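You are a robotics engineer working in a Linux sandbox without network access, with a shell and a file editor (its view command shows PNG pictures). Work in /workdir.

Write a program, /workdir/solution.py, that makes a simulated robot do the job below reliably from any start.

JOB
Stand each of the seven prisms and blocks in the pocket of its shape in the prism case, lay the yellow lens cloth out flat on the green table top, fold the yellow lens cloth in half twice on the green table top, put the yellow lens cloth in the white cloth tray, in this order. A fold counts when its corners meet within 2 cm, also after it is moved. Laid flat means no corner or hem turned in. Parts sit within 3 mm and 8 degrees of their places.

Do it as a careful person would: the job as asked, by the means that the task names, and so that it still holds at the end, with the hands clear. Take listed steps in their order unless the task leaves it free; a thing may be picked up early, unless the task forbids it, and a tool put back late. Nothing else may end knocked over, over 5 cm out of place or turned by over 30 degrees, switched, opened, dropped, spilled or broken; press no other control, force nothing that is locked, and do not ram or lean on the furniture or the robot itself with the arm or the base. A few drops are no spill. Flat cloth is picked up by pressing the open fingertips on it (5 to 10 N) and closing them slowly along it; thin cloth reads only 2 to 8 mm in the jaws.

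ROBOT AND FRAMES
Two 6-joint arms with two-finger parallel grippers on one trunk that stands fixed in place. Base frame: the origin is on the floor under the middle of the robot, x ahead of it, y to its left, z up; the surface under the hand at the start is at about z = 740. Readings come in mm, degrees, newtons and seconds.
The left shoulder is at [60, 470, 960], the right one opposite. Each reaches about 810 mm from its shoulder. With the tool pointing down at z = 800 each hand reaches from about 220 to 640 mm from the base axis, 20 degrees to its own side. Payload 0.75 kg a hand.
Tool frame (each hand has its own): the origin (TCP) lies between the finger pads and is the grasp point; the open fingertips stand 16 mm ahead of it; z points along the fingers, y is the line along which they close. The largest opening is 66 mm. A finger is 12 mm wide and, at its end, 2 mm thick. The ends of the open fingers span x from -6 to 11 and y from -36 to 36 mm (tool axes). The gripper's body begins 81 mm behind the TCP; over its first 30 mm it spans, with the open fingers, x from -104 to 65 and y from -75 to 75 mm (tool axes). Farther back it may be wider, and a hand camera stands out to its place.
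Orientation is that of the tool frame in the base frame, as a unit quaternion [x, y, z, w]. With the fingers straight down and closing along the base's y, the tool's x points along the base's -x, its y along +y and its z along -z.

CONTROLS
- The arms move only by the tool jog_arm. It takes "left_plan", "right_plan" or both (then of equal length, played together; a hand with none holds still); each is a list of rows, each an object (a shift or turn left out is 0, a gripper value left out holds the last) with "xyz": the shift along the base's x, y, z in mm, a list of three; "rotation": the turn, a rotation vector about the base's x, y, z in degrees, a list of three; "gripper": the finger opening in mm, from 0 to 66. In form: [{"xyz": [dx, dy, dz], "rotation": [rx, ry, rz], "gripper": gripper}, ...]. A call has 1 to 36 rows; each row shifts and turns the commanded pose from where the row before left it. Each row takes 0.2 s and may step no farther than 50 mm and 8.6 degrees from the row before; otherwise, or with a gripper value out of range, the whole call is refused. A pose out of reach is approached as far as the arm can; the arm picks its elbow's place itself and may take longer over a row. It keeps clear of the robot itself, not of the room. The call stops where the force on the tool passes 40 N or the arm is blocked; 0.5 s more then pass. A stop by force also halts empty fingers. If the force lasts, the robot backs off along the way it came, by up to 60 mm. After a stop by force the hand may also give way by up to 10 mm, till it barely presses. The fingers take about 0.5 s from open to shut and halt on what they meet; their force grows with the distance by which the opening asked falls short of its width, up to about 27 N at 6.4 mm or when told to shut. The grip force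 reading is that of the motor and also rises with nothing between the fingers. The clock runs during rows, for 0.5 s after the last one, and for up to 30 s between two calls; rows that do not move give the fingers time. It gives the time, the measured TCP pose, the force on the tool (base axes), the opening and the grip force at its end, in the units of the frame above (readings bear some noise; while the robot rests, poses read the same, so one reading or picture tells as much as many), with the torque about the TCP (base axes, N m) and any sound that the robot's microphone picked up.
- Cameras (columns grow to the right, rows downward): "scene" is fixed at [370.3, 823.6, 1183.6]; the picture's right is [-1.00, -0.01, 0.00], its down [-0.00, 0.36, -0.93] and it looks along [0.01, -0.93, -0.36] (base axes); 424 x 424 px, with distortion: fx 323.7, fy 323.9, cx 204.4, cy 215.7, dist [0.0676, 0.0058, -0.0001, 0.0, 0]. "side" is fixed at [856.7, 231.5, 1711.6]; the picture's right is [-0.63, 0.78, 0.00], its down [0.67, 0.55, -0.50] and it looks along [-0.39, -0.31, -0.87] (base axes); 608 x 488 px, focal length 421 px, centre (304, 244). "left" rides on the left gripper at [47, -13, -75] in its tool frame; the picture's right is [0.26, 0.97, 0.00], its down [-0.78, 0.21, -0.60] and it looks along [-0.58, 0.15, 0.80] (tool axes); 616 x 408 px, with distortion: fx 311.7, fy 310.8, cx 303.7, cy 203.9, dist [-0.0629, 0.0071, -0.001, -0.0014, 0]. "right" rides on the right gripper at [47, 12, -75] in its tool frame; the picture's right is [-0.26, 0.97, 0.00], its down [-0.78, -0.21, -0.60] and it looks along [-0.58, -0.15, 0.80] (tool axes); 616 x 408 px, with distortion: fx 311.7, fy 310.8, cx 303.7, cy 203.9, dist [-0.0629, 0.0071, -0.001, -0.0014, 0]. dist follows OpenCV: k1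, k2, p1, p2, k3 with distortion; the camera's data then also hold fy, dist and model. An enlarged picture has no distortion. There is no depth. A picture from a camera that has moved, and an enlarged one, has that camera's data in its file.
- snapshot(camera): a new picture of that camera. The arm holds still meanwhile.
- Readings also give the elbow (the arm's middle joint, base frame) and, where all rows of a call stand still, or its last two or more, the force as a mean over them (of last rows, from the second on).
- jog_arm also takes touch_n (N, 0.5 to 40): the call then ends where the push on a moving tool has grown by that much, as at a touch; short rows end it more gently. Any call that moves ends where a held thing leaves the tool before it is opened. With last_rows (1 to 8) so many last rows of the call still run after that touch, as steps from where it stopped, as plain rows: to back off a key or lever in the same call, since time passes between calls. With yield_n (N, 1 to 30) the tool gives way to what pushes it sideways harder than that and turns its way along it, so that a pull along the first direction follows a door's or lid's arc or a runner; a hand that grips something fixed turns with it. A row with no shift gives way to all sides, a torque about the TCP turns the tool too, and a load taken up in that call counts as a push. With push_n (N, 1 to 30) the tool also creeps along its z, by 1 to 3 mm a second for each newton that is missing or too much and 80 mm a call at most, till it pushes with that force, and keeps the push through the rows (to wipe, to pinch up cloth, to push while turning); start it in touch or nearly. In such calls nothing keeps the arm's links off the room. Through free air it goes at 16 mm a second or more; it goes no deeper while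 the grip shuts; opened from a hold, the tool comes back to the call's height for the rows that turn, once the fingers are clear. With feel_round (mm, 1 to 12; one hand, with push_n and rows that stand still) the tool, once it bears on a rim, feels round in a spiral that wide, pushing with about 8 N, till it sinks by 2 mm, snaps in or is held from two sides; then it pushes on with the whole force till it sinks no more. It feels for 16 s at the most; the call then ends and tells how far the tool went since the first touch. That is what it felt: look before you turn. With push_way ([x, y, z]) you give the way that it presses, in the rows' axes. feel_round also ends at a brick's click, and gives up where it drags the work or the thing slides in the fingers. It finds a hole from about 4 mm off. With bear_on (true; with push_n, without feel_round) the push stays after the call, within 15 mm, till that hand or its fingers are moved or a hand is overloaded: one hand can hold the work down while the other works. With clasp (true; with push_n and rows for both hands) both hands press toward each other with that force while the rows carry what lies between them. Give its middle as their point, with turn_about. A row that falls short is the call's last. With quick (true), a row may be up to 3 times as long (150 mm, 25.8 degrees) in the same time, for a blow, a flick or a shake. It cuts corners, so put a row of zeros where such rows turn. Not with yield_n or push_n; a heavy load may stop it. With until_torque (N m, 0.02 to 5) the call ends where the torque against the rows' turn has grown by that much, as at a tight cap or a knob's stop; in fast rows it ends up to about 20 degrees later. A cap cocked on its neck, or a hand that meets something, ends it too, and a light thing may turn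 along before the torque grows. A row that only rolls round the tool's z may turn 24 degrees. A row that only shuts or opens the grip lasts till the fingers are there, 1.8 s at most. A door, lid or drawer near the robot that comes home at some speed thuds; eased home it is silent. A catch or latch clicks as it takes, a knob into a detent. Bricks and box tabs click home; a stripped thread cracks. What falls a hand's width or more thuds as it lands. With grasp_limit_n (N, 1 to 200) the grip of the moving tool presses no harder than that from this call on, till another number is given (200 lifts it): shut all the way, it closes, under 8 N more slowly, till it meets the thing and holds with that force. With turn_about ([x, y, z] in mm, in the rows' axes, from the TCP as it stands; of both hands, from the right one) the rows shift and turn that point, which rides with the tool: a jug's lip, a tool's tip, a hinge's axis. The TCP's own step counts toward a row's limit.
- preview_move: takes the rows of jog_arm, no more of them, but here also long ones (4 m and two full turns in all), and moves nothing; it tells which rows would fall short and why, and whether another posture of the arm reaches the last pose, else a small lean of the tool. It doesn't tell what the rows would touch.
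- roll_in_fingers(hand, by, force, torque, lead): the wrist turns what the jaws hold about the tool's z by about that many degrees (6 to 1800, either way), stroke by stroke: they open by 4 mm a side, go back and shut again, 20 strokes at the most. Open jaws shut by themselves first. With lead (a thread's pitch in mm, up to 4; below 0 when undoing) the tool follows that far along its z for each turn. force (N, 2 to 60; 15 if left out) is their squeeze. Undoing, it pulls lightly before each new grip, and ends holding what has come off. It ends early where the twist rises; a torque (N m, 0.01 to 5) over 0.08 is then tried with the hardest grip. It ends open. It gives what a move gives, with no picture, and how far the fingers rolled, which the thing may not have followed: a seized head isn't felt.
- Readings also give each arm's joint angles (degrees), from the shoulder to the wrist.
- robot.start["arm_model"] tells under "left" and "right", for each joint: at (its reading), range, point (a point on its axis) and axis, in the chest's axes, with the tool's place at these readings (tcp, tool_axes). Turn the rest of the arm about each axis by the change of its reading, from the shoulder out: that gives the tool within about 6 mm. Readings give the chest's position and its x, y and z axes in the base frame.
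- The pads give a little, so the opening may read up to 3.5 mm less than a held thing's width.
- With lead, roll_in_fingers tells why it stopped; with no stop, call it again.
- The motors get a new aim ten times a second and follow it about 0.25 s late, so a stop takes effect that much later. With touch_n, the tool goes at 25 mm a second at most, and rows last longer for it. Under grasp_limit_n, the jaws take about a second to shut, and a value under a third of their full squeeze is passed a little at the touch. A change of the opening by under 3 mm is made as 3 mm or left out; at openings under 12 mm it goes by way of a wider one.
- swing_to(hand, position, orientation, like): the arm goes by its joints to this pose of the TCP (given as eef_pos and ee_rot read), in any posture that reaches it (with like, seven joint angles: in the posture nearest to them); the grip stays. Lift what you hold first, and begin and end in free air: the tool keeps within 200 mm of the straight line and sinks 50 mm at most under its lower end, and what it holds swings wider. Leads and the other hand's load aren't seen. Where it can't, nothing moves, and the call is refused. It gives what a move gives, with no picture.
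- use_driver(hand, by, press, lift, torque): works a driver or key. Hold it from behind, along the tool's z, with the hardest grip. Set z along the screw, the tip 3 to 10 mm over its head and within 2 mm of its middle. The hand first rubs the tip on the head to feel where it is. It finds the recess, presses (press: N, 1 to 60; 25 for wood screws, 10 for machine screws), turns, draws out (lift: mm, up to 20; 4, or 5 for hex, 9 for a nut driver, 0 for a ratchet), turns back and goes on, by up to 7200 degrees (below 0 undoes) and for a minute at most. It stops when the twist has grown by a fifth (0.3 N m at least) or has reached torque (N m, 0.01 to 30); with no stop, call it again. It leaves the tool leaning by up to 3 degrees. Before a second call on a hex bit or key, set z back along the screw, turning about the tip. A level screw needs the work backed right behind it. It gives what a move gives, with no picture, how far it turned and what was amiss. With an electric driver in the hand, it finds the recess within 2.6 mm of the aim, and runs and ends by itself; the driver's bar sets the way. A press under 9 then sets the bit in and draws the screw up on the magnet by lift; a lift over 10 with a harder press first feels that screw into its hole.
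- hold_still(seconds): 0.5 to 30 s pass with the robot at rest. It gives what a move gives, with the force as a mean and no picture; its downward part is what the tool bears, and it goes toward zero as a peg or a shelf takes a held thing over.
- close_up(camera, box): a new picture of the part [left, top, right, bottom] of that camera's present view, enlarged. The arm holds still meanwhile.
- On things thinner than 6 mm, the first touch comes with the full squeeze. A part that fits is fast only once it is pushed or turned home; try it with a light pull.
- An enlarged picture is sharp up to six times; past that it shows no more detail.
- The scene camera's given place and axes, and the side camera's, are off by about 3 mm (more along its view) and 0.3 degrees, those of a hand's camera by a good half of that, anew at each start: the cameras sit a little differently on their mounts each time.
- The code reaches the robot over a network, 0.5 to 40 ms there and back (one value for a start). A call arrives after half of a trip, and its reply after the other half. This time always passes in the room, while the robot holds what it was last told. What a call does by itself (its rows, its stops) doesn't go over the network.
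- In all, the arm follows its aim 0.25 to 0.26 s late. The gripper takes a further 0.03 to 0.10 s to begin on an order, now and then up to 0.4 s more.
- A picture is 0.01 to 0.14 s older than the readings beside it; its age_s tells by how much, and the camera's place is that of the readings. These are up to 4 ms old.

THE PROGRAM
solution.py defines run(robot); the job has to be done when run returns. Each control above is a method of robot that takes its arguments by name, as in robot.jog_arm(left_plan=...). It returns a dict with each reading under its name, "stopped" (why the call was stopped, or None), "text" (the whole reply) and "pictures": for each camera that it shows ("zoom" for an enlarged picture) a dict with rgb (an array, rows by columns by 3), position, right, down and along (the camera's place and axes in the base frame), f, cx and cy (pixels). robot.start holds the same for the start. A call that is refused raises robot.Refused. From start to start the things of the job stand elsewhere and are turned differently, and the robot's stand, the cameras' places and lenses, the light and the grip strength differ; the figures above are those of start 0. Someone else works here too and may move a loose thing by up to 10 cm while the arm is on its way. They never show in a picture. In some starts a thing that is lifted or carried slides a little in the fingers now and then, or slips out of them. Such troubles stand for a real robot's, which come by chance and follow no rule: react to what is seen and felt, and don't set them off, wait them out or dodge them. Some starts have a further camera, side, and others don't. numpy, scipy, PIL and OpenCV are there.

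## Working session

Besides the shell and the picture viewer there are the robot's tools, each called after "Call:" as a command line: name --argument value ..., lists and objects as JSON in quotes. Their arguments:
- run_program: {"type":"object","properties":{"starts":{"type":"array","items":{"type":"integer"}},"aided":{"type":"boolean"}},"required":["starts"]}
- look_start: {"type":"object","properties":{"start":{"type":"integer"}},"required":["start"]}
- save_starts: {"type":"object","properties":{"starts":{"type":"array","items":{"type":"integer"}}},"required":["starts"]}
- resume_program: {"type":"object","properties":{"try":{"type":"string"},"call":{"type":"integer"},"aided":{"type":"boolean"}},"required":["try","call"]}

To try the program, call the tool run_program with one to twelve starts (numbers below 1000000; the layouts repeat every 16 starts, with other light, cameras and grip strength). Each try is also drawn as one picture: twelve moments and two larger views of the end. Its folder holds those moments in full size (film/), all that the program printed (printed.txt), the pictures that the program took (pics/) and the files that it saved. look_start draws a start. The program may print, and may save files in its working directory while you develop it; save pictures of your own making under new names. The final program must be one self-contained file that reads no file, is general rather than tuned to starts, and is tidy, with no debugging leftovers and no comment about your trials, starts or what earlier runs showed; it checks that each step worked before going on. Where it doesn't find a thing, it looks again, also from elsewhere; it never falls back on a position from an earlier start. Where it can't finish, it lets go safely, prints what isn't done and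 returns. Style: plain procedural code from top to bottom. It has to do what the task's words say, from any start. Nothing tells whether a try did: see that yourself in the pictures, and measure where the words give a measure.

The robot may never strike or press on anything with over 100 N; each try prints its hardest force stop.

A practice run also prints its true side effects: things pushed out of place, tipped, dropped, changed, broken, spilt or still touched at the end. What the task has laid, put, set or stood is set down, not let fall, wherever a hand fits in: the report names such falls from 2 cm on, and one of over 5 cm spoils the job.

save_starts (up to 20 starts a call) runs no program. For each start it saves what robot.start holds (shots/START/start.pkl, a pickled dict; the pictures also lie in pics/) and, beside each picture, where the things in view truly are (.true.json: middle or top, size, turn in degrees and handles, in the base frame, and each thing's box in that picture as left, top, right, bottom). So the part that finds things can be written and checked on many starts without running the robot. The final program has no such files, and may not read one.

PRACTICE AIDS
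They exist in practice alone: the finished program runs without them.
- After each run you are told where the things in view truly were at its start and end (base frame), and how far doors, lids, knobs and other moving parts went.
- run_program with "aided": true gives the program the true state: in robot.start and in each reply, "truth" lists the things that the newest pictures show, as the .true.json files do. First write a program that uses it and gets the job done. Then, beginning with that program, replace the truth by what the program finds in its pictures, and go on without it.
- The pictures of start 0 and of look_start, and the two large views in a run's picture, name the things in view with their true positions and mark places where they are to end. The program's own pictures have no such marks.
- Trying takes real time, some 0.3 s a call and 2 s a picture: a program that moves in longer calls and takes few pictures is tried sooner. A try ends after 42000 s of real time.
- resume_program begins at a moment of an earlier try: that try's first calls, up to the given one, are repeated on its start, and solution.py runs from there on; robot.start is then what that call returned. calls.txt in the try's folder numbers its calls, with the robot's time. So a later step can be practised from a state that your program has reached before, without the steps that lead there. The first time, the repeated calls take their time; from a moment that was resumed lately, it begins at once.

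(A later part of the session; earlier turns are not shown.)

```bash
cd /workdir && cat src/30_see.py src/45_calibrate.py src/90_start.py src/70_cloth.py
```

```text
# ---------------------------------------------------------------- pictures

def as_view(picture):
    """A picture free of distortion, with its camera's pose and lens."""
    rgb, focal = np.asarray(picture["rgb"]), float(picture["f"])
    centre = np.array([picture["cx"], picture["cy"]]) - 0.5
    if picture.get("dist") is not None:
        lens = np.array([[focal, 0, centre[0]], [0, picture.get("fy", focal), centre[1]], [0, 0, 1.0]])
        plain = np.array([[focal, 0, centre[0]], [0, focal, centre[1]], [0, 0, 1.0]])
        maps = cv2.initUndistortRectifyMap(lens, np.asarray(picture["dist"], float), None, plain,
                                           rgb.shape[1::-1], cv2.CV_32FC1)
        rgb = cv2.remap(rgb, *maps, cv2.INTER_CUBIC, borderMode=cv2.BORDER_REPLICATE)
    u, _, vt = np.linalg.svd(np.array([picture["right"], picture["down"], picture["along"]], float).T)
    return {"rgb": rgb.astype(np.float32), "focal": focal, "centre": centre,
            "pose": (np.array(picture["position"], float), u @ vt)}


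def project(view, points):
    local = (np.asarray(points, float) - view["pose"][0]) @ view["pose"][1]
    return local[..., :2] / np.maximum(local[..., 2:], 1e-3) * view["focal"] + view["centre"]


def on_plane(view, pixels, z):
    """Where the rays through these pixels meet the height z."""
    flat = (np.asarray(pixels, float) - view["centre"]) / view["focal"]
    rays = np.concatenate([flat, np.ones_like(flat[..., :1])], axis=-1) @ view["pose"][1].T
    return view["pose"][0] + rays * (z - view["pose"][0][2]) / np.minimum(rays[..., 2:], -1e-3)


def inside(view, pixels, border=0.0):
    height, width = view["rgb"].shape[:2]
    return np.all((pixels >= border) & (pixels <= np.array([width, height]) - 1 - border), axis=-1)


def sample(image, pixels):
    """Values of an image at a two-dimensional array of pixels; zero outside."""
    pixels = np.clip(pixels, -1e4, 1e4).astype(np.float32)
    return cv2.remap(image.astype(np.float32, copy=False), pixels[..., 0], pixels[..., 1], cv2.INTER_LINEAR)


def bare_view(camera):
    """What a camera would see now, without taking the picture."""
    view = dict(world["lenses"][camera])
    if camera in HANDS:
        view["pose"] = compose(tool(camera), camera_mount(camera))
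    return view


def look(camera, around=None):
    """Take a picture, enlarged on the points `around` if any are given."""
    whole, box = bare_view(camera), None
    if around is not None:
        size, pixels = np.array(whole["rgb"].shape[1::-1]), project(whole, around)
        low, high = np.clip(pixels.min(axis=0), 0, size), np.clip(pixels.max(axis=0), 0, size)
        half = size * max(((high - low) / size).max(), 1 / 6) / 2
        middle = np.clip((low + high) / 2, half, size - half)
        if half[0] < 0.42 * size[0]:
            box = [int(round(v)) for v in np.r_[middle - half, middle + half]]
    if box is None:
        view = as_view(world["robot"].snapshot(camera=camera)["pictures"][camera])
    else:
        view = as_view(world["robot"].close_up(camera=camera, box=box)["pictures"]["zoom"])
    view["camera"] = camera
    if camera in HANDS:
        view.update(pose=whole["pose"], q=world[camera]["q"].copy(), opening=opening(camera))
    return view


def grid_on(low, high, step, z):
    """Points on a level plane: rows run along y, columns along x."""
    x, y = np.meshgrid(np.arange(low[0], high[0], step), np.arange(low[1], high[1], step))
    return np.stack([x, y, np.full_like(x, z)], axis=-1)


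def edge_normals(view, points, tangents):
    """Pixels of points on edges, and the edges' normals in the picture."""
    pixels = project(view, points)
    along = unit(project(view, points + 0.1 * tangents) - pixels)
    return pixels, np.c_[-along[:, 1], along[:, 0]]


def edge_slopes(view, points, normals, pivot):
    """How far points move along their normals, in pixels, for a shift (mm) and turn (degrees) about `pivot`."""
    position, R = view["pose"]
    local = (points - position) @ R
    depth = local[:, 2:]
    per_mm = np.c_[normals, -(normals * local[:, :2]).sum(axis=1, keepdims=True) / depth] @ R.T * view["focal"] / depth
    return np.c_[per_mm, np.radians(np.cross(points - pivot, per_mm))]


def strongest_step(strength, offsets):
    """For each row of edge strengths: the offset of its peak, to a fraction of a pixel, and the peak's height."""
    peak, height = strength.argmax(axis=1), strength.max(axis=1)
    close = np.abs(offsets - offsets[peak][:, None]) < 1.6
    weight = np.clip(strength - 0.6 * height[:, None], 0, None) * close + 1e-9
    return (weight * offsets).sum(axis=1) / weight.sum(axis=1), height * (peak > 0) * (peak < len(offsets) - 1)


def robust_step(slopes, misses, scale, prior, step=0.0):
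    """Least squares that shrugs off misses well beyond `scale`. Gives the step and its information."""
    step = step + np.zeros(slopes.shape[1])
    for width in (3.0, 2.0, 1.4, 1.0, 1.0):
        weight = 1.0 / (1.0 + ((misses - slopes @ step) / (width * scale)) ** 2) ** 2
        information = slopes.T @ (slopes * weight[:, None]) + prior
        step = np.linalg.solve(information, slopes.T @ (weight * misses))
    return step, information


def nudged(pose, step):
    return pose[0] + step[:3], to_matrix(step[3:]) @ pose[1]


def viewpoint(hand, target, distance, direction, pixel=(300, 150), roll=None):
    """Joints that put `target` at that pixel of the hand's camera, seen as nearly as possible from
    `distance` along `direction`. `roll` asks for a heading of the tool. None if there are none."""
    lens, mount, best = world["lenses"][hand], camera_mount(hand), (np.inf, None)
    ray = mount[1] @ unit(np.r_[(np.array(pixel) - lens["centre"]) / lens["focal"], 1.0])
    away = unit(lifted(target - world[hand]["shoulder"], 0.0))
    for give in (0.0, 0.15, 0.3, 0.5, 0.8, 1.2):
        sight = unit(unit(direction) + give * away)
        base = Rotation.align_vectors([sight], [ray])[0].as_matrix()
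        for spin in range(0, 360, 20):
            R = to_matrix(sight * spin) @ base
            pose = (target - sight * distance * (1 + 0.3 * give) - R @ mount[0], R)
            q = posture_for(hand, pose, margin=3.0)
            if q is None or lowest_point(pose) < TABLE_Z + 75.0 or pose[0][0] < 240.0:
                continue
            cost = 200.0 * give + 0.25 * np.abs(q - world[hand]["q"]).max() + 0.1 * abs(q[3])
            cost += 0.0 if roll is None else abs(wrap(heading(R[:, 1]) - 90.0 - roll))
            best = min(best, (cost, q), key=lambda option: option[0])
    return best[1]


def sight_line(outward, tilt):
    """A direction that looks down, tilted toward a heading."""
    return bearing(outward) * np.sin(np.radians(tilt)) - UP * np.cos(np.radians(tilt))


def level(pose):
    return lifted(pose[0], FOAM_Z), turn(2, heading(pose[1][:, 0]))


def hidden_mask(view, prisms=()):
    """What the fingers, the seated prisms and some other (name, pose) prisms cover in a picture."""
    hidden = finger_mask(view).astype(np.uint8)
    for name, pose in [(name, seat(name)) for name in world["seated"]] + list(prisms):
        pixels = project(view, apply(pose, corners_of(name) * 1.04)).clip(-2e4, 2e4)
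        cv2.fillConvexPoly(hidden, cv2.convexHull(pixels.astype(np.int32)), 1)
    return hidden


def sight_case(view, anew=False):
    """Fit the case in a picture, near where it was last seen or else anywhere. None if that fails."""
    fit = None if anew else track_case(view, world["case"], 10.0, hidden_mask(view))
    if fit is None or fit[2] < 300.0:
        rough = find_case(view)
        fit = rough and track_case(view, rough, 12.0, finger_mask(view))
    return fit if fit and fit[2] > 200.0 else None


def locate_case():
    """Find the case with the fixed cameras or, failing that, with the left hand's. Tells whether it was found."""
    for camera in [c for c in ("side", "scene") if c in world["lenses"]]:
        rough = find_case(look(camera))
        if rough:
            view = look(camera, apply(rough, box_corners([0, 0, 0], CASE_HALF + 15.0)))
            fit = track_case(view, rough, 12.0, finger_mask(view))
            world["case"] = level(fit[0] if fit else rough)
            return True
    for y in (300.0, 50.0, 550.0):
        q = viewpoint("left", np.array([560.0, y, TABLE_Z]), 420.0, sight_line(0.0, 20.0))
        fit = q is not None and swing("left", q, grip=66.0) and sight_case(look("left"), anew=True)
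        if fit:
            world["case"] = level(fit[0])
            return True
    return False


# Views of the case for calibration: distance, tilt, and heading and roll away from the arm's own heading.
CALIBRATION_VIEWS = [(300, 20, 0, 0), (260, 30, -70, -60), (330, 10, 0, -80), (260, 50, -20, -10),
                     (260, 30, 70, 60), (330, 10, 0, 80), (220, 20, 0, 0), (300, 45, 40, -40), (300, 45, -40, 50)]


def calibrate_arm(hand, hands):
    """Look at the case from many sides and fit the calibration of `hands`. Tells whether enough views agree."""
    for distance, tilt, side, roll in CALIBRATION_VIEWS:
        own = [s for s in world["sightings"] if s["hand"] == hand]
        away = world["case"][0] - world[hand]["shoulder"]
        distance += 0.8 * max(0.0, np.linalg.norm(away[:2]) - 600.0)
        q = viewpoint(hand, world["case"][0], distance, sight_line(heading(away) + side, tilt), (300, 170),
                      heading(away) + roll)
        if q is None or not swing(hand, q, grip=66.0):
            continue
        view = look(hand, apply(world["case"], box_corners([0, 0, 0], CASE_HALF + 5.0)) if len(own) > 1 else None)
        fit = sight_case(view, anew=len(own) < 2)
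        if fit:
            add_sighting(view, fit, len(own) > 1)
            calibrate(hands)
    return sum(s["hand"] == hand and s["misfit"] < 8.0 for s in world["sightings"]) >= 4


def add_sighting(view, fit, trusted=True):
    """Note a sighting, as that of a new stay if the case is clearly not where it was."""
    shift, twist = gap(level(fit[0]), world["case"])
    if trusted and (shift > 12.0 or twist > 3.0):
        world["stay"] += 1
    note_sighting(view, fit)


# ---------------------------------------------------------------- the job

def wake_up(robot):
    start = robot.start
    world.update(robot=robot, sightings=[], stay=0, case=None, loose={}, seated={}, missed=[],
                 lenses={camera: as_view(picture) for camera, picture in start["pictures"].items()})
    for hand in HANDS:
        shoulder = np.array(start["arm_model"][hand]["point"][1]) + [0.0, 0.0, start["chest position"][2]]
        world[hand] = {"shoulder": shoulder, "calibration": np.zeros(len(CALIBRATION_SPREAD)), "slack": np.zeros(6)}
        world[hand]["q"] = read_joints(hand, start)
        world[hand]["mount"] = compose(inverse(tool(hand)), world["lenses"][hand]["pose"])
    take_readings(start)


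# ---------------------------------------------------------------- seeing the cloth and the tray

CLOTH_SIDE, TRAY_SIDE, TRAY_HEIGHT = 290.0, 210.0, 25.0
MAP_STEP = 2.0
MAP = grid_on((150, -800), (950, 600), MAP_STEP, TABLE_Z + 1.5)
SQUARE = np.array([[1.0, 1], [-1, 1], [-1, -1], [1, -1]]) / 2


def cloth_mask(view):
    r, g, b = np.moveaxis(cv2.GaussianBlur(view["rgb"], (0, 0), 0.6) + 4.0, -1, 0).clip(1.0)
    return (r * g > 3.0 * b * b) & (r > 0.9 * g) & (r < 1.55 * g) & (g > 35)


def largest_patch(mask):
    labels = ndimage.label(mask)[0]
    return ndimage.binary_fill_holes(labels == 1 + np.bincount(labels.ravel(), minlength=2)[1:].argmax())


def depth_in(region):
    """How far each cell of the map lies inside a region; below zero outside it."""
    inner, outer = (cv2.distanceTransform(part.astype(np.uint8), cv2.DIST_L2, 5) for part in (region, ~region))
    return (inner - outer - np.where(region, 0.5, -0.5)).clip(-500, 500) * MAP_STEP


def map_at(values, points):
    cells = (np.asarray(points, float)[..., :2] - MAP[0, 0, :2]) / MAP_STEP
    return ndimage.map_coordinates(values, [cells[..., 1], cells[..., 0]], order=1, mode="nearest")


def region_of(polygon):
    cells = (np.asarray(polygon)[:, :2] - MAP[0, 0, :2]) / MAP_STEP * 16
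    return cv2.fillPoly(np.zeros(MAP.shape[:2], np.uint8), [cells.round().astype(np.int32)], 1, shift=4) > 0


def outline_of(region):
    """Points round a region of the map, counter-clockwise and 2 mm apart."""
    contours = cv2.findContours(region.astype(np.uint8), cv2.RETR_EXTERNAL, cv2.CHAIN_APPROX_NONE)[0]
    line = max(contours, key=len)[::-1, 0] * MAP_STEP + MAP[0, 0, :2]
    line = ndimage.gaussian_filter1d(line, 0.8, axis=0, mode="wrap")
    line = np.r_[line, line[:1]]
    marks = np.r_[0.0, np.cumsum(np.linalg.norm(np.diff(line, axis=0), axis=1))]
    return np.array([np.interp(np.arange(0.0, marks[-1] - 1.0, 2.0), marks, axis) for axis in line.T]).T


def rectangle(place, length, width):
    """The corners of a level rectangle round a pose, counter-clockwise from its far left one."""
    return apply(place, np.c_[SQUARE * [length, width], np.zeros(4)])


def swing_all(goals, floor=TABLE_Z + 70.0, grip=66.0):
    """Take hands through free air to their joints, together."""
    tracks = {hand: swing_track(hand, q, floor, ()) for hand, q in goals.items()}
    follow(pace(tracks, 45.0), {hand: [grip] for hand in goals})
    return all(gap(tool(hand), tool_at(hand, q))[0] < 15.0 or swing(hand, q, floor) for hand, q in goals.items())


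def rest(hand):
    return posture_for(hand, (world[hand]["shoulder"] + [280.0, 0.0, 60.0], pointing(0.0, 15.0)))


def step_aside(hands):
    for hand in hands:
        if np.abs(world[hand]["q"] - rest(hand)).max() > 5.0:
            swing(hand, rest(hand))


def reach_to(hand, point):
    return np.linalg.norm(np.asarray(point)[..., :2] - world[hand]["shoulder"][:2], axis=-1)


def watch(spot):
    """Pictures of a spot of the table from high above, taken by the hands that are near enough."""
    target, goals = lifted(spot, TABLE_Z), {}
    near = sorted(HANDS, key=lambda hand: reach_to(hand, target))
    near = near if reach_to(near[1], target) <= 770.0 else near[:1]
    for hand in near:
        outward = heading(target - world[hand]["shoulder"])
        options = (viewpoint(hand, target, distance, sight_line(outward, tilt), (305, 95 + 50 * len(near)), outward)
                   for distance, tilt in ((510.0, 18.0), (460.0, 5.0), (435.0, -8.0), (380.0, -15.0)))
        goals[hand] = next((q for q in options if q is not None), None)
    near = [hand for hand in near if goals[hand] is not None]
    if len(near) == 2 and apart({hand: {"q": q, "pose": tool_at(hand, q), "gape": 66.0} for hand, q in goals.items()}) < 30.0:
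        near = near[:1]
    swing_all({hand: goals[hand] if hand in near else rest(hand) for hand in HANDS})
    return [look(hand) for hand in near]


def chart(views):
    """Maps of the cloth, of the bare table and of all that the views show."""
    yellow, seen = share_seen(views, [cloth_mask(view) for view in views], MAP)
    green = share_seen(views, [table_and_glass(view)[0] for view in views], MAP)[0]
    return largest_patch(yellow > np.maximum(0.3, 1.1 * green)), green > 0.3, seen > 0.5


def see_cloth():
    """The cloth's outline, from as many views as it takes to see all of it; None if it is nowhere on the table."""
    views, spot, outline = [], world["cloth"], None
    elsewhere = [(450, -50), (520, -380), (520, 250), (680, -250), (420, -600), (420, 550)]
    for _ in range(7):
        views += watch(spot)
        cloth, _, seen = chart(views)
        if cloth.sum() * MAP_STEP ** 2 < 5000.0:
            spot = elsewhere[0]
            elsewhere = elsewhere[1:] + [spot]
            continue
        outline, world["cloth"] = outline_of(cloth), MAP[cloth].mean(axis=0)
        cut = outline[map_at(depth_in(seen), outline) < 3.0]
        if len(cut) < 3:
            break
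        spot = cut[np.linalg.norm(cut - spot[:2], axis=1).argmax()]
    return outline


def area_of(outline):
    return cv2.contourArea(outline.astype(np.float32))


def four_corners(outline, out):
    """An outline's corners as a rectangle's, counter-clockwise from the far left one as seen along the heading `out`."""
    yaw = out + wrap(cv2.minAreaRect(outline.astype(np.float32))[2] - out, 90.0)
    return [{"at": outline[(outline @ bearing(yaw + angle)[:2]).argmax()], "inward": yaw + angle + 180.0, "angle": 90.0}
            for angle in (45.0, 135.0, 225.0, 315.0)]


def shape_of(outline, corners):
    """The lengths of the left, near, right and far side between four corners, and how far the outline strays from them."""
    points = np.array([corner["at"] for corner in corners])
    stray = max(abs(cv2.pointPolygonTest(points.astype(np.float32), point, True)) for point in outline.tolist())
    return np.linalg.norm(np.roll(points, -1, axis=0) - points, axis=1), stray


def quadrangle(outline, out):
    """Where straight lines along an outline's four sides meet, counter-clockwise from the far left as seen along `out`."""
    ends, lines = np.array([corner["at"] for corner in four_corners(outline, out)]), []
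    for first, last in zip(ends, np.roll(ends, -1, axis=0)):
        length, along = np.linalg.norm(last - first), unit(last - first)
        x, y = np.array([along, [-along[1], along[0]]]) @ (outline - (first + last) / 2).T
        own = (np.abs(x) < 0.5 * length - 14.0) & (np.abs(y) < 35.0)
        dx, dy, *point = cv2.fitLine((outline[own] if own.sum() > 5 else np.array([first, last])).astype(np.float32),
                                     cv2.DIST_HUBER, 1.5, 0.01, 0.01).ravel()
        lines.append([-dy, dx, dy * point[0] - dx * point[1]])
    meetings = np.cross(np.roll(lines, 1, axis=0), lines)
    return meetings[:, :2] / (meetings[:, 2:] + 1e-9)


def on_side(quad, side, share=0.5):
    """A spot on the left, near, right or far side (0 to 3) of a quadrangle, described like a corner."""
    first, last = quad[side], quad[(side + 1) % 4]
    return {"at": first + share * (last - first), "inward": heading(last - first) + 90.0, "angle": 180.0, "square": True}


def corner_of(outline, quad, k):
    """A corner of the cloth's quadrangle, with how far the cloth stops short of it and how blunt it is there."""
    inward = heading(unit(quad[k - 1] - quad[k]) + unit(quad[(k + 1) % 4] - quad[k]))
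    depth, across = ((outline - quad[k]) @ turn(2, inward)[:2, :2]).T
    return {"at": quad[k], "inward": inward, "short": depth.min(), "blunt": np.ptp(across[depth < depth.min() + 9.0]) - 18.0}


def frame_of(spot):
    return lifted(spot["at"], TABLE_Z), turn(2, spot["inward"])


def sides_of(quad):
    return np.linalg.norm(np.roll(quad, -1, axis=0) - quad, axis=1)


def displacement(points, normals, views, reach):
    """The motion on the table that lays points of the cloth's outline on its border with the green in the views, and
    by how much most of them fit it then."""
    offsets, pivot, slopes, misses = np.arange(-reach - 9.0, reach + 9.1), points.mean(axis=0), [], []
    for view in views:
        pixels = project(view, points[:, None] + offsets[:, None] * normals[:, None] + 1.5 * UP)
        yellow, green = (sample(mask & ~finger_mask(view), pixels) for mask in (cloth_mask(view), table_and_glass(view)[0]))
        step = ndimage.correlate1d(yellow, np.array([1.0, 1, 1, 0, -1, -1, -1]) / 3, axis=1)
        found, height = strongest_step((step * (np.roll(green, -6, axis=1) > 0.5))[:, 9:-9], offsets[9:-9])
        slopes.append(np.c_[normals[:, :2], np.radians(np.cross(points - pivot, normals)[:, 2])][height > 0.6])
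        misses.append(found[height > 0.6])
    slopes, misses, prior = np.concatenate(slopes), np.concatenate(misses), np.diag([0.01, 0.01, 0.5])
    step = robust_step(slopes, misses, 2.0, prior, robust_step(slopes, misses, reach / 4.0, prior)[0])[0]
    R, misfit = turn(2, step[2]), np.percentile(np.abs(misses - slopes @ step), 85) if len(misses) > 12 else reach
    log("   displacement", step, len(misses), len(points), misfit)
    return (pivot + lifted(step, 0.0) - R @ pivot, R), misfit


def find_tray(views):
    """The pose of the tray's floor, by matching a white square on the green; None if the views do not show it."""
    greens = [table_and_glass(view)[0] for view in views]
    whites = [(view["rgb"].min(axis=2) > 85) & ~green & ~cloth_mask(view) for view, green in zip(views, greens)]
    white, green = (share_seen(views, masks, MAP + (TRAY_HEIGHT - 4.0) * UP)[0] for masks in (whites, greens))
    evidence, half, best = np.float32(white * (MAP[..., 0] > 200.0) - green), 90, (0.0, None)
    for yaw in np.arange(-45.0, 45.0, 1.5):
        pattern = np.zeros((2 * half + 1, 2 * half + 1), np.float32)
        for side, value in ((TRAY_SIDE + 40.0, -1.0), (TRAY_SIDE, 1.0), (TRAY_SIDE - 70.0, 0.3)):
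            corners = (SQUARE @ turn(2, yaw)[:2, :2].T * side / MAP_STEP + half) * 16
            cv2.fillPoly(pattern, [corners.round().astype(np.int32)], value, shift=4)
        _, score, _, (x, y) = cv2.minMaxLoc(cv2.filter2D(evidence, -1, pattern / np.abs(pattern).sum()))
        if score > best[0]:
            best = (score, (lifted(MAP[y, x], TABLE_Z + 3.0), turn(2, yaw)))
    return best[1] if best[0] > 0.4 else None


def corners_along(outline):
    """The convex corners of an outline, each with its place, inward bisector and angle."""
    def angles(reach):
        ahead, behind = np.roll(outline, -reach, axis=0) - outline, np.roll(outline, reach, axis=0) - outline
        return np.degrees(np.arctan2(behind[:, 1], behind[:, 0]) - np.arctan2(ahead[:, 1], ahead[:, 0])) % 360, ahead

    wide, ahead = angles(14)
    fine = angles(6)[0]
    blunt = wide + fine
    peaks = np.flatnonzero((blunt == ndimage.minimum_filter1d(blunt, 21, mode="wrap")) & (wide < 150))
    return [{"at": outline[k], "inward": heading(ahead[k]) + wide[k] / 2, "angle": wide[k],
             "doubt": abs(wide[k] - 92.0) + 0.7 * abs(fine[k] - 98.0)} for k in peaks]


def choose_strip_place(room):
    """The point a little to the right at which the cloth has room when it is folded once."""
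    rim = along_outline(SQUARE * [CLOTH_SIDE / 2, CLOTH_SIDE], 20.0, 0.0)[0]
    return min((np.array([372.0, y, TABLE_Z]) for y in range(-60, -201, -10)),
               key=lambda point: 5.0 * max(0.0, 32.0 - map_at(room, point + rim[rim[:, 1] > 0]).min()) - point[1])


def choose_place(room):
    """The pose at which the flat cloth has room on the table, within reach of both hands."""
    clear = depth_in(~region_of(rectangle(world["case"], *2 * CASE_HALF[:2])))
    middles, best = grid_on((380, -200), (520, 100), 5.0, TABLE_Z).reshape(-1, 1, 3), (np.inf, None)
    for yaw in range(-30, 31, 5):
        corners = rectangle((np.zeros(3), turn(2, yaw)), 295.0, 295.0)
        rim = middles + along_outline(corners[:, :2], 20.0, 0.0)[0]
        nearest = map_at(clear, rim).min(axis=1)
        cost = 2.0 * (18.0 - map_at(room, rim).min(axis=1)).clip(0) + 0.4 * abs(yaw)
        cost += 3.0 * (25.0 - nearest).clip(0) + 0.4 * (55.0 - nearest).clip(0)
        cost += 0.3 * (20.0 - map_at(clear, rim + 60.0 * bearing(yaw)).min(axis=1)).clip(0)
        cost += 3.0 * (270.0 - rim[..., 0].min(axis=1)).clip(0)
        for hand, own in zip(HANDS, (corners[:2], corners[2:])):
            reach = reach_to(hand, middles + own).max(axis=1)
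            cost += 0.1 * (reach - 560.0).clip(0) + 0.4 * (reach - 670.0).clip(0) + 10.0 * (reach - 715.0).clip(0)
        best = min(best, (cost.min(), (middles[cost.argmin(), 0], turn(2, yaw))), key=lambda option: option[0])
    return best[1]
```

```bash
cd /workdir && cat src/80_fold.py src/85_spread.py
```

```text
# ---------------------------------------------------------------- handling the cloth

TIP = np.array([0.0, 0.0, 16.0])
# A pinch has one fingertip on the cloth and ploughs a corner or hem up to it with the other. Its tries, in order:
# the opening, how far inside the cloth its middle lies, and how much lower the outer fingertip is, to stay on the table.
CLOTH_PINCHES = {"corner": [(32.0, 9.0, 1.0), (36.0, 14.0, 1.0), (32.0, 23.0, 0.0)],
                 "hem": [(40.0, 13.0, 0.7), (44.0, 17.0, 1.1), (40.0, 27.0, 0.0)]}


def tip(hand):
    return apply(tool(hand), TIP)


def tip_pose(point, yaw, lean):
    """The pose that puts the lower part of the fingertips on a point."""
    R = pointing(yaw, lean)
    return point + UP * 6.0 * abs(R[2, 0]) + np.clip(lean / 6.0, -4.0, 4.0) * bearing(yaw) - R @ TIP, R


def effort(hand, pose):
    """Joints for a pose and how awkward they are; (None, inf) out of reach."""
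    q = posture_for(hand, pose)
    if q is None:
        return None, np.inf
    beyond = np.array([q[1] - 60.0, 48.0 - q[2], abs(q[3]), 40.0 - q[4], abs(q[5]) - 100.0]).clip(0)
    return q, beyond @ [2.0, 1.5, 0.1, 1.0, 0.3]


def arm_points(hand, q):
    """Points on a hand's body and its forearm."""
    pose, (_, elbow, wrist) = tool_at(hand, q), chain(hand, q)
    forearm = [box_corners(point, [25.0] * 3) for point in np.linspace(wrist, elbow, 6)]
    return np.concatenate([apply(pose, BODY_CORNERS), apply(pose, BODY[:, 0]), [apply(pose, TIP)], *forearm])


def apart(ways):
    """How much room both hands leave each other in these stances."""
    for hand, way in ways.items():
        if "points" not in way:
            way["points"] = arm_points(hand, way["q"])
    return min(clearance(ways[a]["pose"], ways[a]["gape"], ways[b]["points"]) for a, b in (HANDS, HANDS[::-1]))


def things():
    """Points on the tray's rim, on the case and on the prisms."""
    rim = along_outline(SQUARE * TRAY_SIDE, 6.0, 0.0)[0]
    return np.concatenate([apply(world["tray"], rim + z * UP) for z in (8.0, TRAY_HEIGHT - 3.0)] + [obstacles(None)])


def stances(hand, options, gape=0.0):
    """From (point, yaw, lean, cost), the ways in which a hand can have its fingertips there; the best first."""
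    ways, points = [], things()
    for point, yaw, lean, cost in options:
        pose = tip_pose(point, yaw, lean)
        q, awkward = effort(hand, pose)
        if q is not None:
            room = clearance(pose, gape, points[np.abs(points - pose[0]).max(axis=1) < 170.0])
            cost += awkward + 0.25 * abs(lean - 15.0) + 3.0 * max(0.0, 14.0 - room)
            if room > 4.0:
                ways.append({"cost": cost, "point": point, "yaw": yaw, "lean": lean, "gape": gape, "pose": pose, "q": q})
    return sorted(ways, key=lambda way: way["cost"])


def joint_stances(options):
    """Choices from each hand's stances that keep the hands apart; the best first."""
    choices = itertools.product(*(ways[:36] for ways in options.values()))
    for choice in sorted(choices, key=lambda ways: sum(way["cost"] for way in ways)):
        if len(choice) == 1 or apart(dict(zip(options, choice))) > 30.0:
            yield dict(zip(options, choice))


def closing_way(corner, yaw):
    """The heading from the outer finger to the inner one."""
    return corner["inward"] + wrap(yaw + 90.0 - corner["inward"], 180.0)


def pinch_point(corner, depth):
    return lifted(corner["at"], TABLE_Z) + depth * bearing(corner["inward"])


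def hover_joints(hand, way):
    """Joints that hold a hand over its stance, so that its camera has the spot in plain view; None out of reach."""
    for back, rise in ((35.0, 70.0), (15.0, 55.0), (0.0, 40.0)):
        point = way["point"] + rise * UP - (back + 0.85 * rise * np.tan(np.radians(way["lean"]))) * bearing(way["yaw"])
        q = joints_for(hand, tip_pose(point, way["yaw"], way["lean"]), way["q"], 0.5)
        if q is not None:
            return q
    return None


def pinch_stances(hand, corner, penalty=lambda yaw: 0.0):
    """Stances for pinching a corner or a spot of a hem; `penalty` weighs the hand's heading."""
    kind, spread = ("hem", range(-20, 21, 10)) if corner.get("square") else ("corner", range(-45, 46, 15))
    (gape, depth, drop), found = CLOTH_PINCHES[kind][0], []
    options = [(pinch_point(corner, depth), yaw, lean, 0.1 * abs(off) + penalty(yaw))
               for off, side, lean in itertools.product(spread, (-90, 90), (-30, -15, 0, 15, 30, 40, 47))
               for yaw in [wrap(corner["inward"] + off + side)]]
    for way in stances(hand, options, gape)[:45]:
        way.update(kind=kind, corner=corner, hover=hover_joints(hand, way))
        way["cost"] += effort(hand, pinch_pose(way, -6.0, drop))[1] - effort(hand, way["pose"])[1]
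        found += [way] * bool(way["hover"] is not None and way["cost"] < np.inf)
    return sorted(found, key=lambda way: way["cost"])


def has_cloth(hand):
    return 0.8 < opening(hand) < 14.0


def sharpened(corner, view):
    """A corner as a close view shows it, but no farther off, as a raised one seems to be; None if it is not there."""
    cloth, green, seen = chart([view])
    outline, inward = outline_of(cloth) if cloth.any() else np.zeros((0, 2)), bearing(corner["inward"])[:2]
    outline = outline[(np.linalg.norm(outline - corner["at"], axis=1) < 28.0) & (map_at(depth_in(seen), outline) > 3.0)]
    if corner.get("square"):
        if map_at(green, [corner["at"] + 16.0 * inward])[0] or map_at(cloth, [corner["at"] - 20.0 * inward])[0]:
            return None
        off = np.median((outline - corner["at"]) @ inward) if len(outline) >= 8 else 0.0
        return dict(corner, at=corner["at"] + np.clip(off, -5.0, 5.0) * (abs(off) < 13.0) * inward)
    if len(outline) < 8:
        return None
    away = np.linalg.norm(outline - corner["at"], axis=1)
    found = outline[(outline @ inward + 0.2 * away if corner["angle"] < 140.0 else away).argmin()]
    sight = unit(corner["at"] - view["pose"][0][:2])
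    return dict(corner, at=found - max(0.0, (found - corner["at"]) @ sight - 3.0) * sight)


def inspect(chosen):
    """Take the hands over their stances, and give the corners as seen from there; None if one is not found."""
    swing_all({hand: way["hover"] for hand, way in chosen.items()}, TABLE_Z + 65.0)
    corners = {hand: sharpened(way["corner"], look(hand)) for hand, way in chosen.items()}
    return None if None in corners.values() else corners


def roll_for(way, drop, gape):
    """The turn that makes the outer fingertip lower than the inner one by `drop`."""
    return np.degrees(drop / np.maximum(gape, 14.0))[..., None] * bearing(closing_way(way["corner"], way["yaw"]) - 90.0)


def pinch_pose(way, height, drop):
    """A stance's pose at a height, rolled so that the outer fingertip is the lower one."""
    position, R = tip_pose(way["point"] + height * UP, way["yaw"], way["lean"])
    rolled = to_matrix(roll_for(way, drop, way["gape"])) @ R
    return position + (R - rolled) @ TIP + way["gape"] / 2 * abs(rolled[2, 1]) * UP, rolled


def rub(hand, rows, force, **options):
    """Play rows while the hand presses down."""
    plan = {hand + "_plan": [{}, {}] + rows + [{}]}
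    take_readings(world["robot"].jog_arm(push_n=force, push_way=[0, 0, -1], **plan, **options))


def press_and_close(chosen):
    """Press the open fingertips on the cloth's corners and close them slowly."""
    def poses(height):
        return {hand: pinch_pose(way, height, way["drop"]) for hand, way in chosen.items()}

    high = {hand: shifted(pose, -0.5 * chosen[hand]["lean"] * bearing(chosen[hand]["yaw"])) for hand, pose in poses(42.0).items()}
    move({hand: [high[hand], pose] for hand, pose in poses(13.0).items()}, 15.0, {hand: way["gape"] for hand, way in chosen.items()})
    settle(poses(8.0), 1.5, 2)
    if max(gap(tool(hand), pose)[0] for hand, pose in poses(8.0).items()) > 15.0:
        return
    move({hand: [pose] for hand, pose in poses(-2.0).items()}, 4.0)
    for hand, way in chosen.items():
        way["touch"] = lifted(tip(hand), TABLE_Z) + opening(hand) / 2 * bearing(closing_way(way["corner"], way["yaw"]))
    for _ in range(5):
        plans, rows = {}, int(max(opening(hand) for hand in chosen) / 4.0) + 1
        for hand, way in chosen.items():
            left = opening(hand) * (opening(hand) > 6.0)
            step = left / rows / 2 * bearing(closing_way(way["corner"], way["yaw"]))
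            gapes = np.linspace(left, 0.0, rows + 1)
            plans[hand + "_plan"] = [{"gripper": left}] + [
                {"gripper": float(gape), "xyz": step.tolist(), "rotation": roll.tolist()}
                for gape, roll in zip(gapes[1:], np.diff(roll_for(way, way["drop"], gapes), axis=0))] + [{}, {}]
        reply = take_readings(world["robot"].jog_arm(push_n=7.0, push_way=[0, 0, -1], **plans))
        if not reply["stopped"] and all(opening(hand) < 6.0 or reply[hand + "_gripper_force"] > 12.0 for hand in chosen):
            break
    if any(opening(hand) > 3.5 and world["readings"][hand + "_gripper_force"] < 12.0 for hand in chosen):
        log("EARLY", opening("left"), opening("right"))
        set_grips({hand: 0.0 for hand in chosen}, 3)


def release(hands, gape=24.0):
    """Open the fingers a little and lift them off the cloth."""
    set_grips({hand: gape for hand in hands}, 3)
    move({hand: [shifted(tool(hand), 25.0 * UP - 25.0 * tool(hand)[1][:, 2])] for hand in hands}, 10.0)


def pinch(chosen):
    """Pinch up the cloth at these stances, deeper where a hand misses. Tells whether all hands have got it."""
    empty = dict(chosen)
    for attempt in range(3):
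        corners = inspect(empty)
        if corners is None:
            break
        for hand, way in empty.items():
            gape, depth, drop = CLOTH_PINCHES[way["kind"]][attempt]
            way.update(corner=corners[hand], point=pinch_point(corners[hand], depth), gape=gape, depth=depth, drop=drop)
            world[hand]["stance"] = way
        press_and_close(empty)
        empty = {hand: way for hand, way in empty.items() if not has_cloth(hand) or opening(hand) < 1.25}
        if not empty:
            return True
        release(empty)
    if len(empty) < len(chosen):
        release([hand for hand in chosen if hand not in empty])
    return False


def plan_way(ways, yaws, start):
    """Poses that lead the fingertips through points, near the headings wished for, with the hands leaning as their
    reach needs. Gives them and the last stances, or None."""
    poses, last = {hand: [] for hand in ways}, start
    for k in range(len(next(iter(ways.values())))):
        choices = {}
        for hand, way in ways.items():
            yaw, lean, most = last[hand]["yaw"], last[hand]["lean"], min(47.0 + 0.4 * (way[k][2] - TABLE_Z), 85.0)
            choices[hand] = stances(hand, [
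                (way[k], yaw + spin, min(lean + tilt, most), 0.15 * (abs(spin) + abs(tilt)) + 0.4 * abs(wrap(yaw + spin - yaws[hand][k])))
                for spin in (-80, -50, -30, -15, -5, 0, 5, 15, 30, 50, 80) for tilt in (-40, -25, -10, 0, 10, 25, 40)
                if -36.0 < lean + tilt <= most + 10.0])
        last = next(joint_stances(choices), None)
        if last is None:
            return None
        for hand, way in last.items():
            poses[hand].append(way["pose"])
    return poses, last


def lead(ways, yaws, speed=25.0):
    """Lead the fingertips through points. Tells whether they got through, still holding the cloth."""
    plan = plan_way(ways, yaws, {hand: world[hand]["stance"] for hand in ways})
    if plan is None or not all(has_cloth(hand) for hand in ways):
        return False
    for hand in ways:
        world[hand]["stance"] = plan[1][hand]
    return move(plan[0], speed) and all(has_cloth(hand) for hand in ways)


def bar():
    """Middle, heading from right to left, and length of the line between the fingertips of both hands."""
    line = tip("left") - tip("right")
    return (tip("left") + tip("right")) / 2, heading(line), np.linalg.norm(line)


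def lead_bar(steps, speed=25.0):
    """Lead the line between the fingertips through steps like those of bar(); the hands turn with it."""
    ways = {hand: [middle + side * length * bearing(angle) for middle, angle, length in steps]
            for hand, side in zip(HANDS, (0.5, -0.5))}
    return lead(ways, {hand: [angle + world[hand]["to bar"] for _, angle, _ in steps] for hand in HANDS}, speed)


def stretch(middle, angle, length, most):
    """Draw the hands apart till the cloth holds them back. Gives the length at which it is just taut."""
    while length < most and lead_bar([(middle, angle, length + 9.0)], 10.0):
        length += 9.0
        taut = bar()[2]
        if taut < length - 6.0:
            lead_bar([(middle, angle, 2 * taut - length - 6.0)], 10.0)
            return taut - 6.0
    return length


def draping(end, out, hang, room=np.inf):
    """The fingertips' way down that trails a hanging cloth onto the table, to lie from `end` along `out`.

    It begins no farther from `end` than `room` times the hanging length.
    """
    steps = [(1.34, 1.2), (1.22, 1.03), (0.97, 0.88), (0.6, 0.55), (0.25, 0.2), (0.08, 0.04), (0.0, 0.0)]
    return [np.maximum(end + hang * min(x, room) * out + (hang * z + 7.0) * UP, [205.0, -np.inf, 0.0]) for x, z in steps]


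def lay_down(end, out, across):
    """Lift the cloth by both hands, draw it taut and trail it onto the table. Tells whether it went well."""
    middle, angle, length = bar()
    for hand in HANDS:
        world[hand]["to bar"] = world[hand]["stance"]["yaw"] - angle
    top = draping(end, out, 280.0, 0.7)[0]
    rise = [(lifted(middle + t * (top - middle), TABLE_Z + z * (top[2] - TABLE_Z)), angle + t * wrap(across - angle),
             length - 6.0) for t, z in ((0.0, 0.15), (0.05, 0.4), (0.2, 0.7), (0.45, 0.9), (0.7, 1.0), (1.0, 1.0))]
    if not lead_bar(rise):
        return False
    length = stretch(top, across, length - 6.0, 340.0)
    return any(lead_bar([(point, across, length) for point in draping(end, out, 280.0, room)])
               for room in (1.34, 1.24, 1.14, 1.04, 0.9, 0.7))


def trail(hand, way, yaw):
    """Lift the cloth by one hand till it hangs free, and trail it down this way. Tells whether it went well."""
    first = tip(hand)
    rise = [lifted(first + t * (way[0] - first), max(first[2], TABLE_Z + z * (way[0][2] - TABLE_Z)))
            for t, z in ((0.0, 0.13), (0.0, 0.4), (0.1, 0.65), (0.3, 0.9), (0.7, 1.0))]
    return lead({hand: rise + way}, {hand: [yaw] * len(rise + way)})


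def trail_across(hand, place):
    """Trail the cloth along a free strip of the table that both hands reach. Gives its direction, or None."""
    blocked, lanes, shoulder = cKDTree(things()[things()[:, 0] > 200.0, :2]), [], world[hand]["shoulder"]
    for angle, x, y in itertools.product(range(0, 360, 15), (-30, 0, 30, 60), range(-90, 91, 30)):
        out = bearing(angle)
        lane = place[0] + [x, y, 0.0] + np.outer(np.linspace(-190.0, 190.0, 17), out)
        cost = (130.0 - blocked.query(lane[:, :2])[0].min()).clip(0) + 4.0 * (265.0 - lane[:, 0].min()).clip(0)
        reach = np.linalg.norm([(lane[0] - shoulder)[:2], (draping(lane[0], out, 360.0)[0] - shoulder)[:2]], axis=1)
        cost += 1.5 * (reach - [680.0, 720.0]).clip(0).sum() + 0.3 * abs(lane[8, 1]) + 0.3 * abs(abs(out[1]) * 100.0 - 70.0)
        lanes.append((cost, lane[0], out))
    lanes.sort(key=lambda lane: lane[0])
    for (_, end, out), room in itertools.product(lanes[:12:4] + lanes[20:200:30], (1.34, 1.15, 0.95)):
        if has_cloth(hand) and trail(hand, draping(end, out, 360.0, room), heading(end - shoulder)):
            return out
    return None


def put_down(place):
    """Set down whatever the hands still hold, and let go of it."""
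    holding = [hand for hand in HANDS if has_cloth(hand)]
    if holding and tip(holding[-1])[2] > TABLE_Z + 30.0:
        hand = max(holding, key=opening)
        other, holding = HANDS[hand == "left"], [hand]
        release([other], 66.0)
        swing(other, rest(other))
        if trail_across(hand, place) is None and has_cloth(hand):
            outward = heading(place[0] - world[hand]["shoulder"])
            low = stances(hand, [(place[0] + 20.0 * UP - back * bearing(outward), outward, lean, back)
                                 for lean in (0, 15, 30, 45) for back in (0.0, 60.0, 120.0)])
            if low:
                swing(hand, low[0]["q"], TABLE_Z + 200.0, 25.0)
    if holding:
        release(holding)


def push_tray(travel):
    """Slide the tray to the right or to the left, with the open right fingers at the middle of its side."""
    middle, way = world["tray"][0], world["tray"][1][:, 1] * np.sign(travel[1])
    first, last = (lifted(point - TRAY_SIDE / 2 * way, TABLE_Z + 8.0) for point in (middle - 28.0 * way, middle + travel - 11.0 * way))
    points = (first + 60.0 * UP, first, first + 17.0 * way, last, last - 15.0 * way + 60.0 * UP)
    for lean, side in itertools.product((0, 15, -15, 30), (0, 180)):
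        poses = [tip_pose(point, heading(way) + side, lean) for point in points]
        joints = [posture_for("right", pose) for pose in poses]
        if all(q is not None for q in joints) and np.ptp(joints, axis=0).max() < 75.0:
            return swing("right", joints[0], grip=60.0) and all(move({"right": [pose]}, 12.0) for pose in poses[1:])
    return False


# ---------------------------------------------------------------- spreading the cloth

def spot_on(outline, k, doubt):
    """A point of an outline, described like a corner."""
    ahead, behind = outline[(k + 12) % len(outline)] - outline[k], outline[k - 12] - outline[k]
    angle = (heading(behind) - heading(ahead)) % 360.0
    return {"at": outline[k], "inward": heading(ahead) + angle / 2, "angle": angle, "doubt": doubt}


def likely_corners(outline, last):
    """An outline's corners, with less doubt on those that the last lay makes likely to be the cloth's own."""
    corners, is_open = corners_along(outline), area_of(outline) > 0.72 * CLOTH_SIDE ** 2
    known = [(spot, doubt) for spot, doubt in last["held"] if doubt < 12.0 or is_open]
    if last["out"] is not None:
        known.append((outline[(outline @ last["out"][:2]).argmax()], 0.0))
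    for spot, doubt in known:
        near = [corner for corner in corners if np.linalg.norm(corner["at"] - spot[:2]) < 32.0]
        if not near:
            near = [spot_on(outline, np.linalg.norm(outline - spot[:2], axis=1).argmin(), 40.0)]
            corners += near
        corner = min(near, key=lambda corner: corner["doubt"])
        corner["doubt"] = corner["doubt"] + 20.0 if is_open and doubt else 1.0 + 0.2 * min(corner["doubt"], 40.0)
    for corner in corners:
        corner["doubt"] += 25.0 * sum(np.linalg.norm(corner["at"] - spot) < 40.0 for spot in last["missed"])
    return corners


def pairs_along(outline, corners, spent):
    """Pairs of spots on an outline that may be neighbouring corners of the cloth, with their doubt; the best first."""
    pairs = []
    for first in sorted(corners, key=lambda corner: corner["doubt"])[:4]:
        within = np.linalg.norm(outline - first["at"], axis=1) < 0.85 * CLOTH_SIDE
        for second in corners + [spot_on(outline, k, 50.0) for k in np.flatnonzero(within != np.roll(within, 1))]:
            span = np.linalg.norm(first["at"] - second["at"])
            doubt = first["doubt"] + min(second["doubt"], 50.0) + 0.15 * max(0.0, 275.0 - span) + 1.5 * max(0.0, span - 298.0)
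            if spent and all(min(np.linalg.norm(c["at"] - spot[:2]) for spot in spent) < 55.0 for c in (first, second)):
                doubt += 70.0
            if span > 150.0 and first["doubt"] < min(second["doubt"], 35.0):
                pairs.append((doubt, first, second))
    return sorted(pairs, key=lambda pair: pair[0])


def trailing(outline, left, right):
    """1 if the cloth lies beyond the line between two spots, as the robot sees it; -1 if it lies before it."""
    return 1.0 if (outline.mean(axis=0) - right["at"]) @ bearing(heading(left["at"] - right["at"]) - 90.0)[:2] > 0 else -1.0


def turned_stances(pair, out):
    """Stances for both hands on a pair of spots that suit them also when the cloth has been trailed along `out`."""
    line, across = pair[0]["at"] - pair[1]["at"], world["place"][1][:, 1]
    options = {}
    for hand, corner, side in zip(HANDS, pair, (0.5, -0.5)):
        end = world["place"][0] - CLOTH_SIDE / 2 * out + side * np.linalg.norm(line) * across
        outward = heading(end - world[hand]["shoulder"]) - heading(across) + heading(line)
        options[hand] = pinch_stances(hand, corner, lambda yaw: 0.25 * max(0.0, abs(wrap(yaw - outward)) - 45.0))
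    return next(joint_stances(options), None)


def opening_hold(outline, last):
    """The stances from which a crumpled cloth is likeliest to open, of both hands or else of one, or None; and the way
    in which both hands are to trail it."""
    corners, spent = likely_corners(outline, last), [spot for spot, _ in last["held"]]
    if len(spent) == 1 and last["out"] is not None:
        spent.append(outline[(outline @ last["out"][:2]).argmax()])
    best, (ahead, across, _) = (110.0, None, None), world["place"][1].T
    for doubt, *pair in pairs_along(outline, corners, spent)[:6]:
        for left, right in (pair, pair[::-1]):
            swivel, out = abs(wrap(heading(left["at"] - right["at"]) - heading(across))), trailing(outline, left, right) * ahead
            chosen = swivel < 125.0 and doubt < best[0] and turned_stances((left, right), out)
            if chosen:
                cost = doubt + 0.05 * swivel + 0.2 * sum(way["cost"] for way in chosen.values())
                best = min(best, (cost, chosen, out), key=lambda option: option[0])
    if best[1] is None:
        for corner, hand in itertools.product(corners, HANDS):
            for way in pinch_stances(hand, corner)[:1]:
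                best = min(best, (corner["doubt"] + 0.3 * way["cost"] - 1e3, {hand: way}, None), key=lambda option: option[0])
    return best[1:]


def turning_hold(corners, last):
    """Stances on the sharper of an open cloth's near and far corners, or None; and the way to trail it that turns it over."""
    best = (np.inf, None, None)
    for ends, sign in (((0, 3), 1.0), ((1, 2), -1.0)):
        pair = [dict(corner, at=pinch_point(corner, corner["short"])[:2], angle=90.0 + 3.0 * corner["blunt"], doubt=1.0)
                for corner in (corners[k] for k in ends)]
        out = sign * world["place"][1][:, 0]
        chosen = turned_stances(pair, out)
        if chosen:
            cost = sum(0.2 * way["cost"] + max(way["corner"]["blunt"], 10.0) for way in chosen.values()) - 3.0 * sign
            cost += 40.0 * sum(np.linalg.norm(corner["at"] - spot) < 40.0 for corner in pair for spot in last["missed"])
            best = min(best, (cost, chosen, out), key=lambda option: option[0])
    return best[1:]


def open_corners(outline):
    """The corners of a cloth that lies open, though maybe not flat, counter-clockwise from the far left; else None."""
    quad = quadrangle(outline, heading(world["place"][1][:, 0]))
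    if area_of(outline) < 0.87 * CLOTH_SIDE ** 2 or np.abs(sides_of(quad) - 283.0).max() > 32.0:
        return None
    corners = [corner_of(outline, quad, k) for k in range(4)]
    log("OPEN", [(round(c["short"]), round(c["blunt"])) for c in corners], sides_of(quad).round())
    return corners if all(-12.0 < corner["short"] < 36.0 for corner in corners) else None


def hang_and_lay(chosen, out, last):
    """Pinch the cloth at these stances, let it hang and trail it onto its place. Gives a record of that lay."""
    place = world["place"]
    step_aside(hand for hand in HANDS if hand not in chosen)
    if not pinch(chosen):
        return dict(last, missed=last["missed"] + [way["corner"]["at"] for way in chosen.values()], strokes=0)
    if len(chosen) == 1:
        out = trail_across(*chosen, place)
    elif not lay_down(place[0] - (CLOTH_SIDE / 2 - 15.0) * out + 10.0 * place[1][:, 0], out, heading(place[1][:, 1])):
        out = None
    held = [(tip(hand), way["corner"]["doubt"]) for hand, way in chosen.items()]
    put_down(place)
    world["cloth"] = place[0]
    return {"held": [] if out is None else held, "out": out, "missed": [], "strokes": 0}


def spread_cloth():
    """Lay the cloth out flat. Gives its outline, or None.

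    It is hung from spots ever nearer to two of its corners till it lies open. Then corners that are turned up are
    stroked out, and for those that are tucked under it is turned over.
    """
    last, turns = {"held": [], "out": None, "missed": [], "strokes": 0}, 0
    for _ in range(26):
        outline = see_cloth()
        if outline is None:
            return None
        world["last"] = last
        checkpoint("w%d" % _)
        corners, chosen = open_corners(outline), None
        if corners:
            blunt = [corner["blunt"] > 14.0 + 2.0 * turns for corner in corners]
            held = [any(np.linalg.norm(corner["at"] - spot[:2]) < 70.0 for spot, _ in last["held"]) for corner in corners]
            rough = [k for k in range(4) if blunt[k] or (held[k] and not last["strokes"])]
            if rough and last["strokes"] < 1 + (turns > 0):
                for k in rough:
                    iron(corners[k], max(72.0, 2.0 * corners[k]["short"] + 26.0), not blunt[k])
                last["strokes"] += 1
                continue
            if not any(blunt) and area_of(outline) > (0.945 - 0.012 * turns) * CLOTH_SIDE ** 2:
                return outline
            (chosen, out), turns = turning_hold(corners, last), turns + 1
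        if chosen is None:
            chosen, out = opening_hold(outline, last)
        log("CHOSE", turns, chosen and {h: (w["corner"]["at"].round().tolist(), round(w["corner"]["doubt"])) for h, w in chosen.items()})
        if chosen is None:
            return None
        last = hang_and_lay(chosen, out, last)
    return None
```

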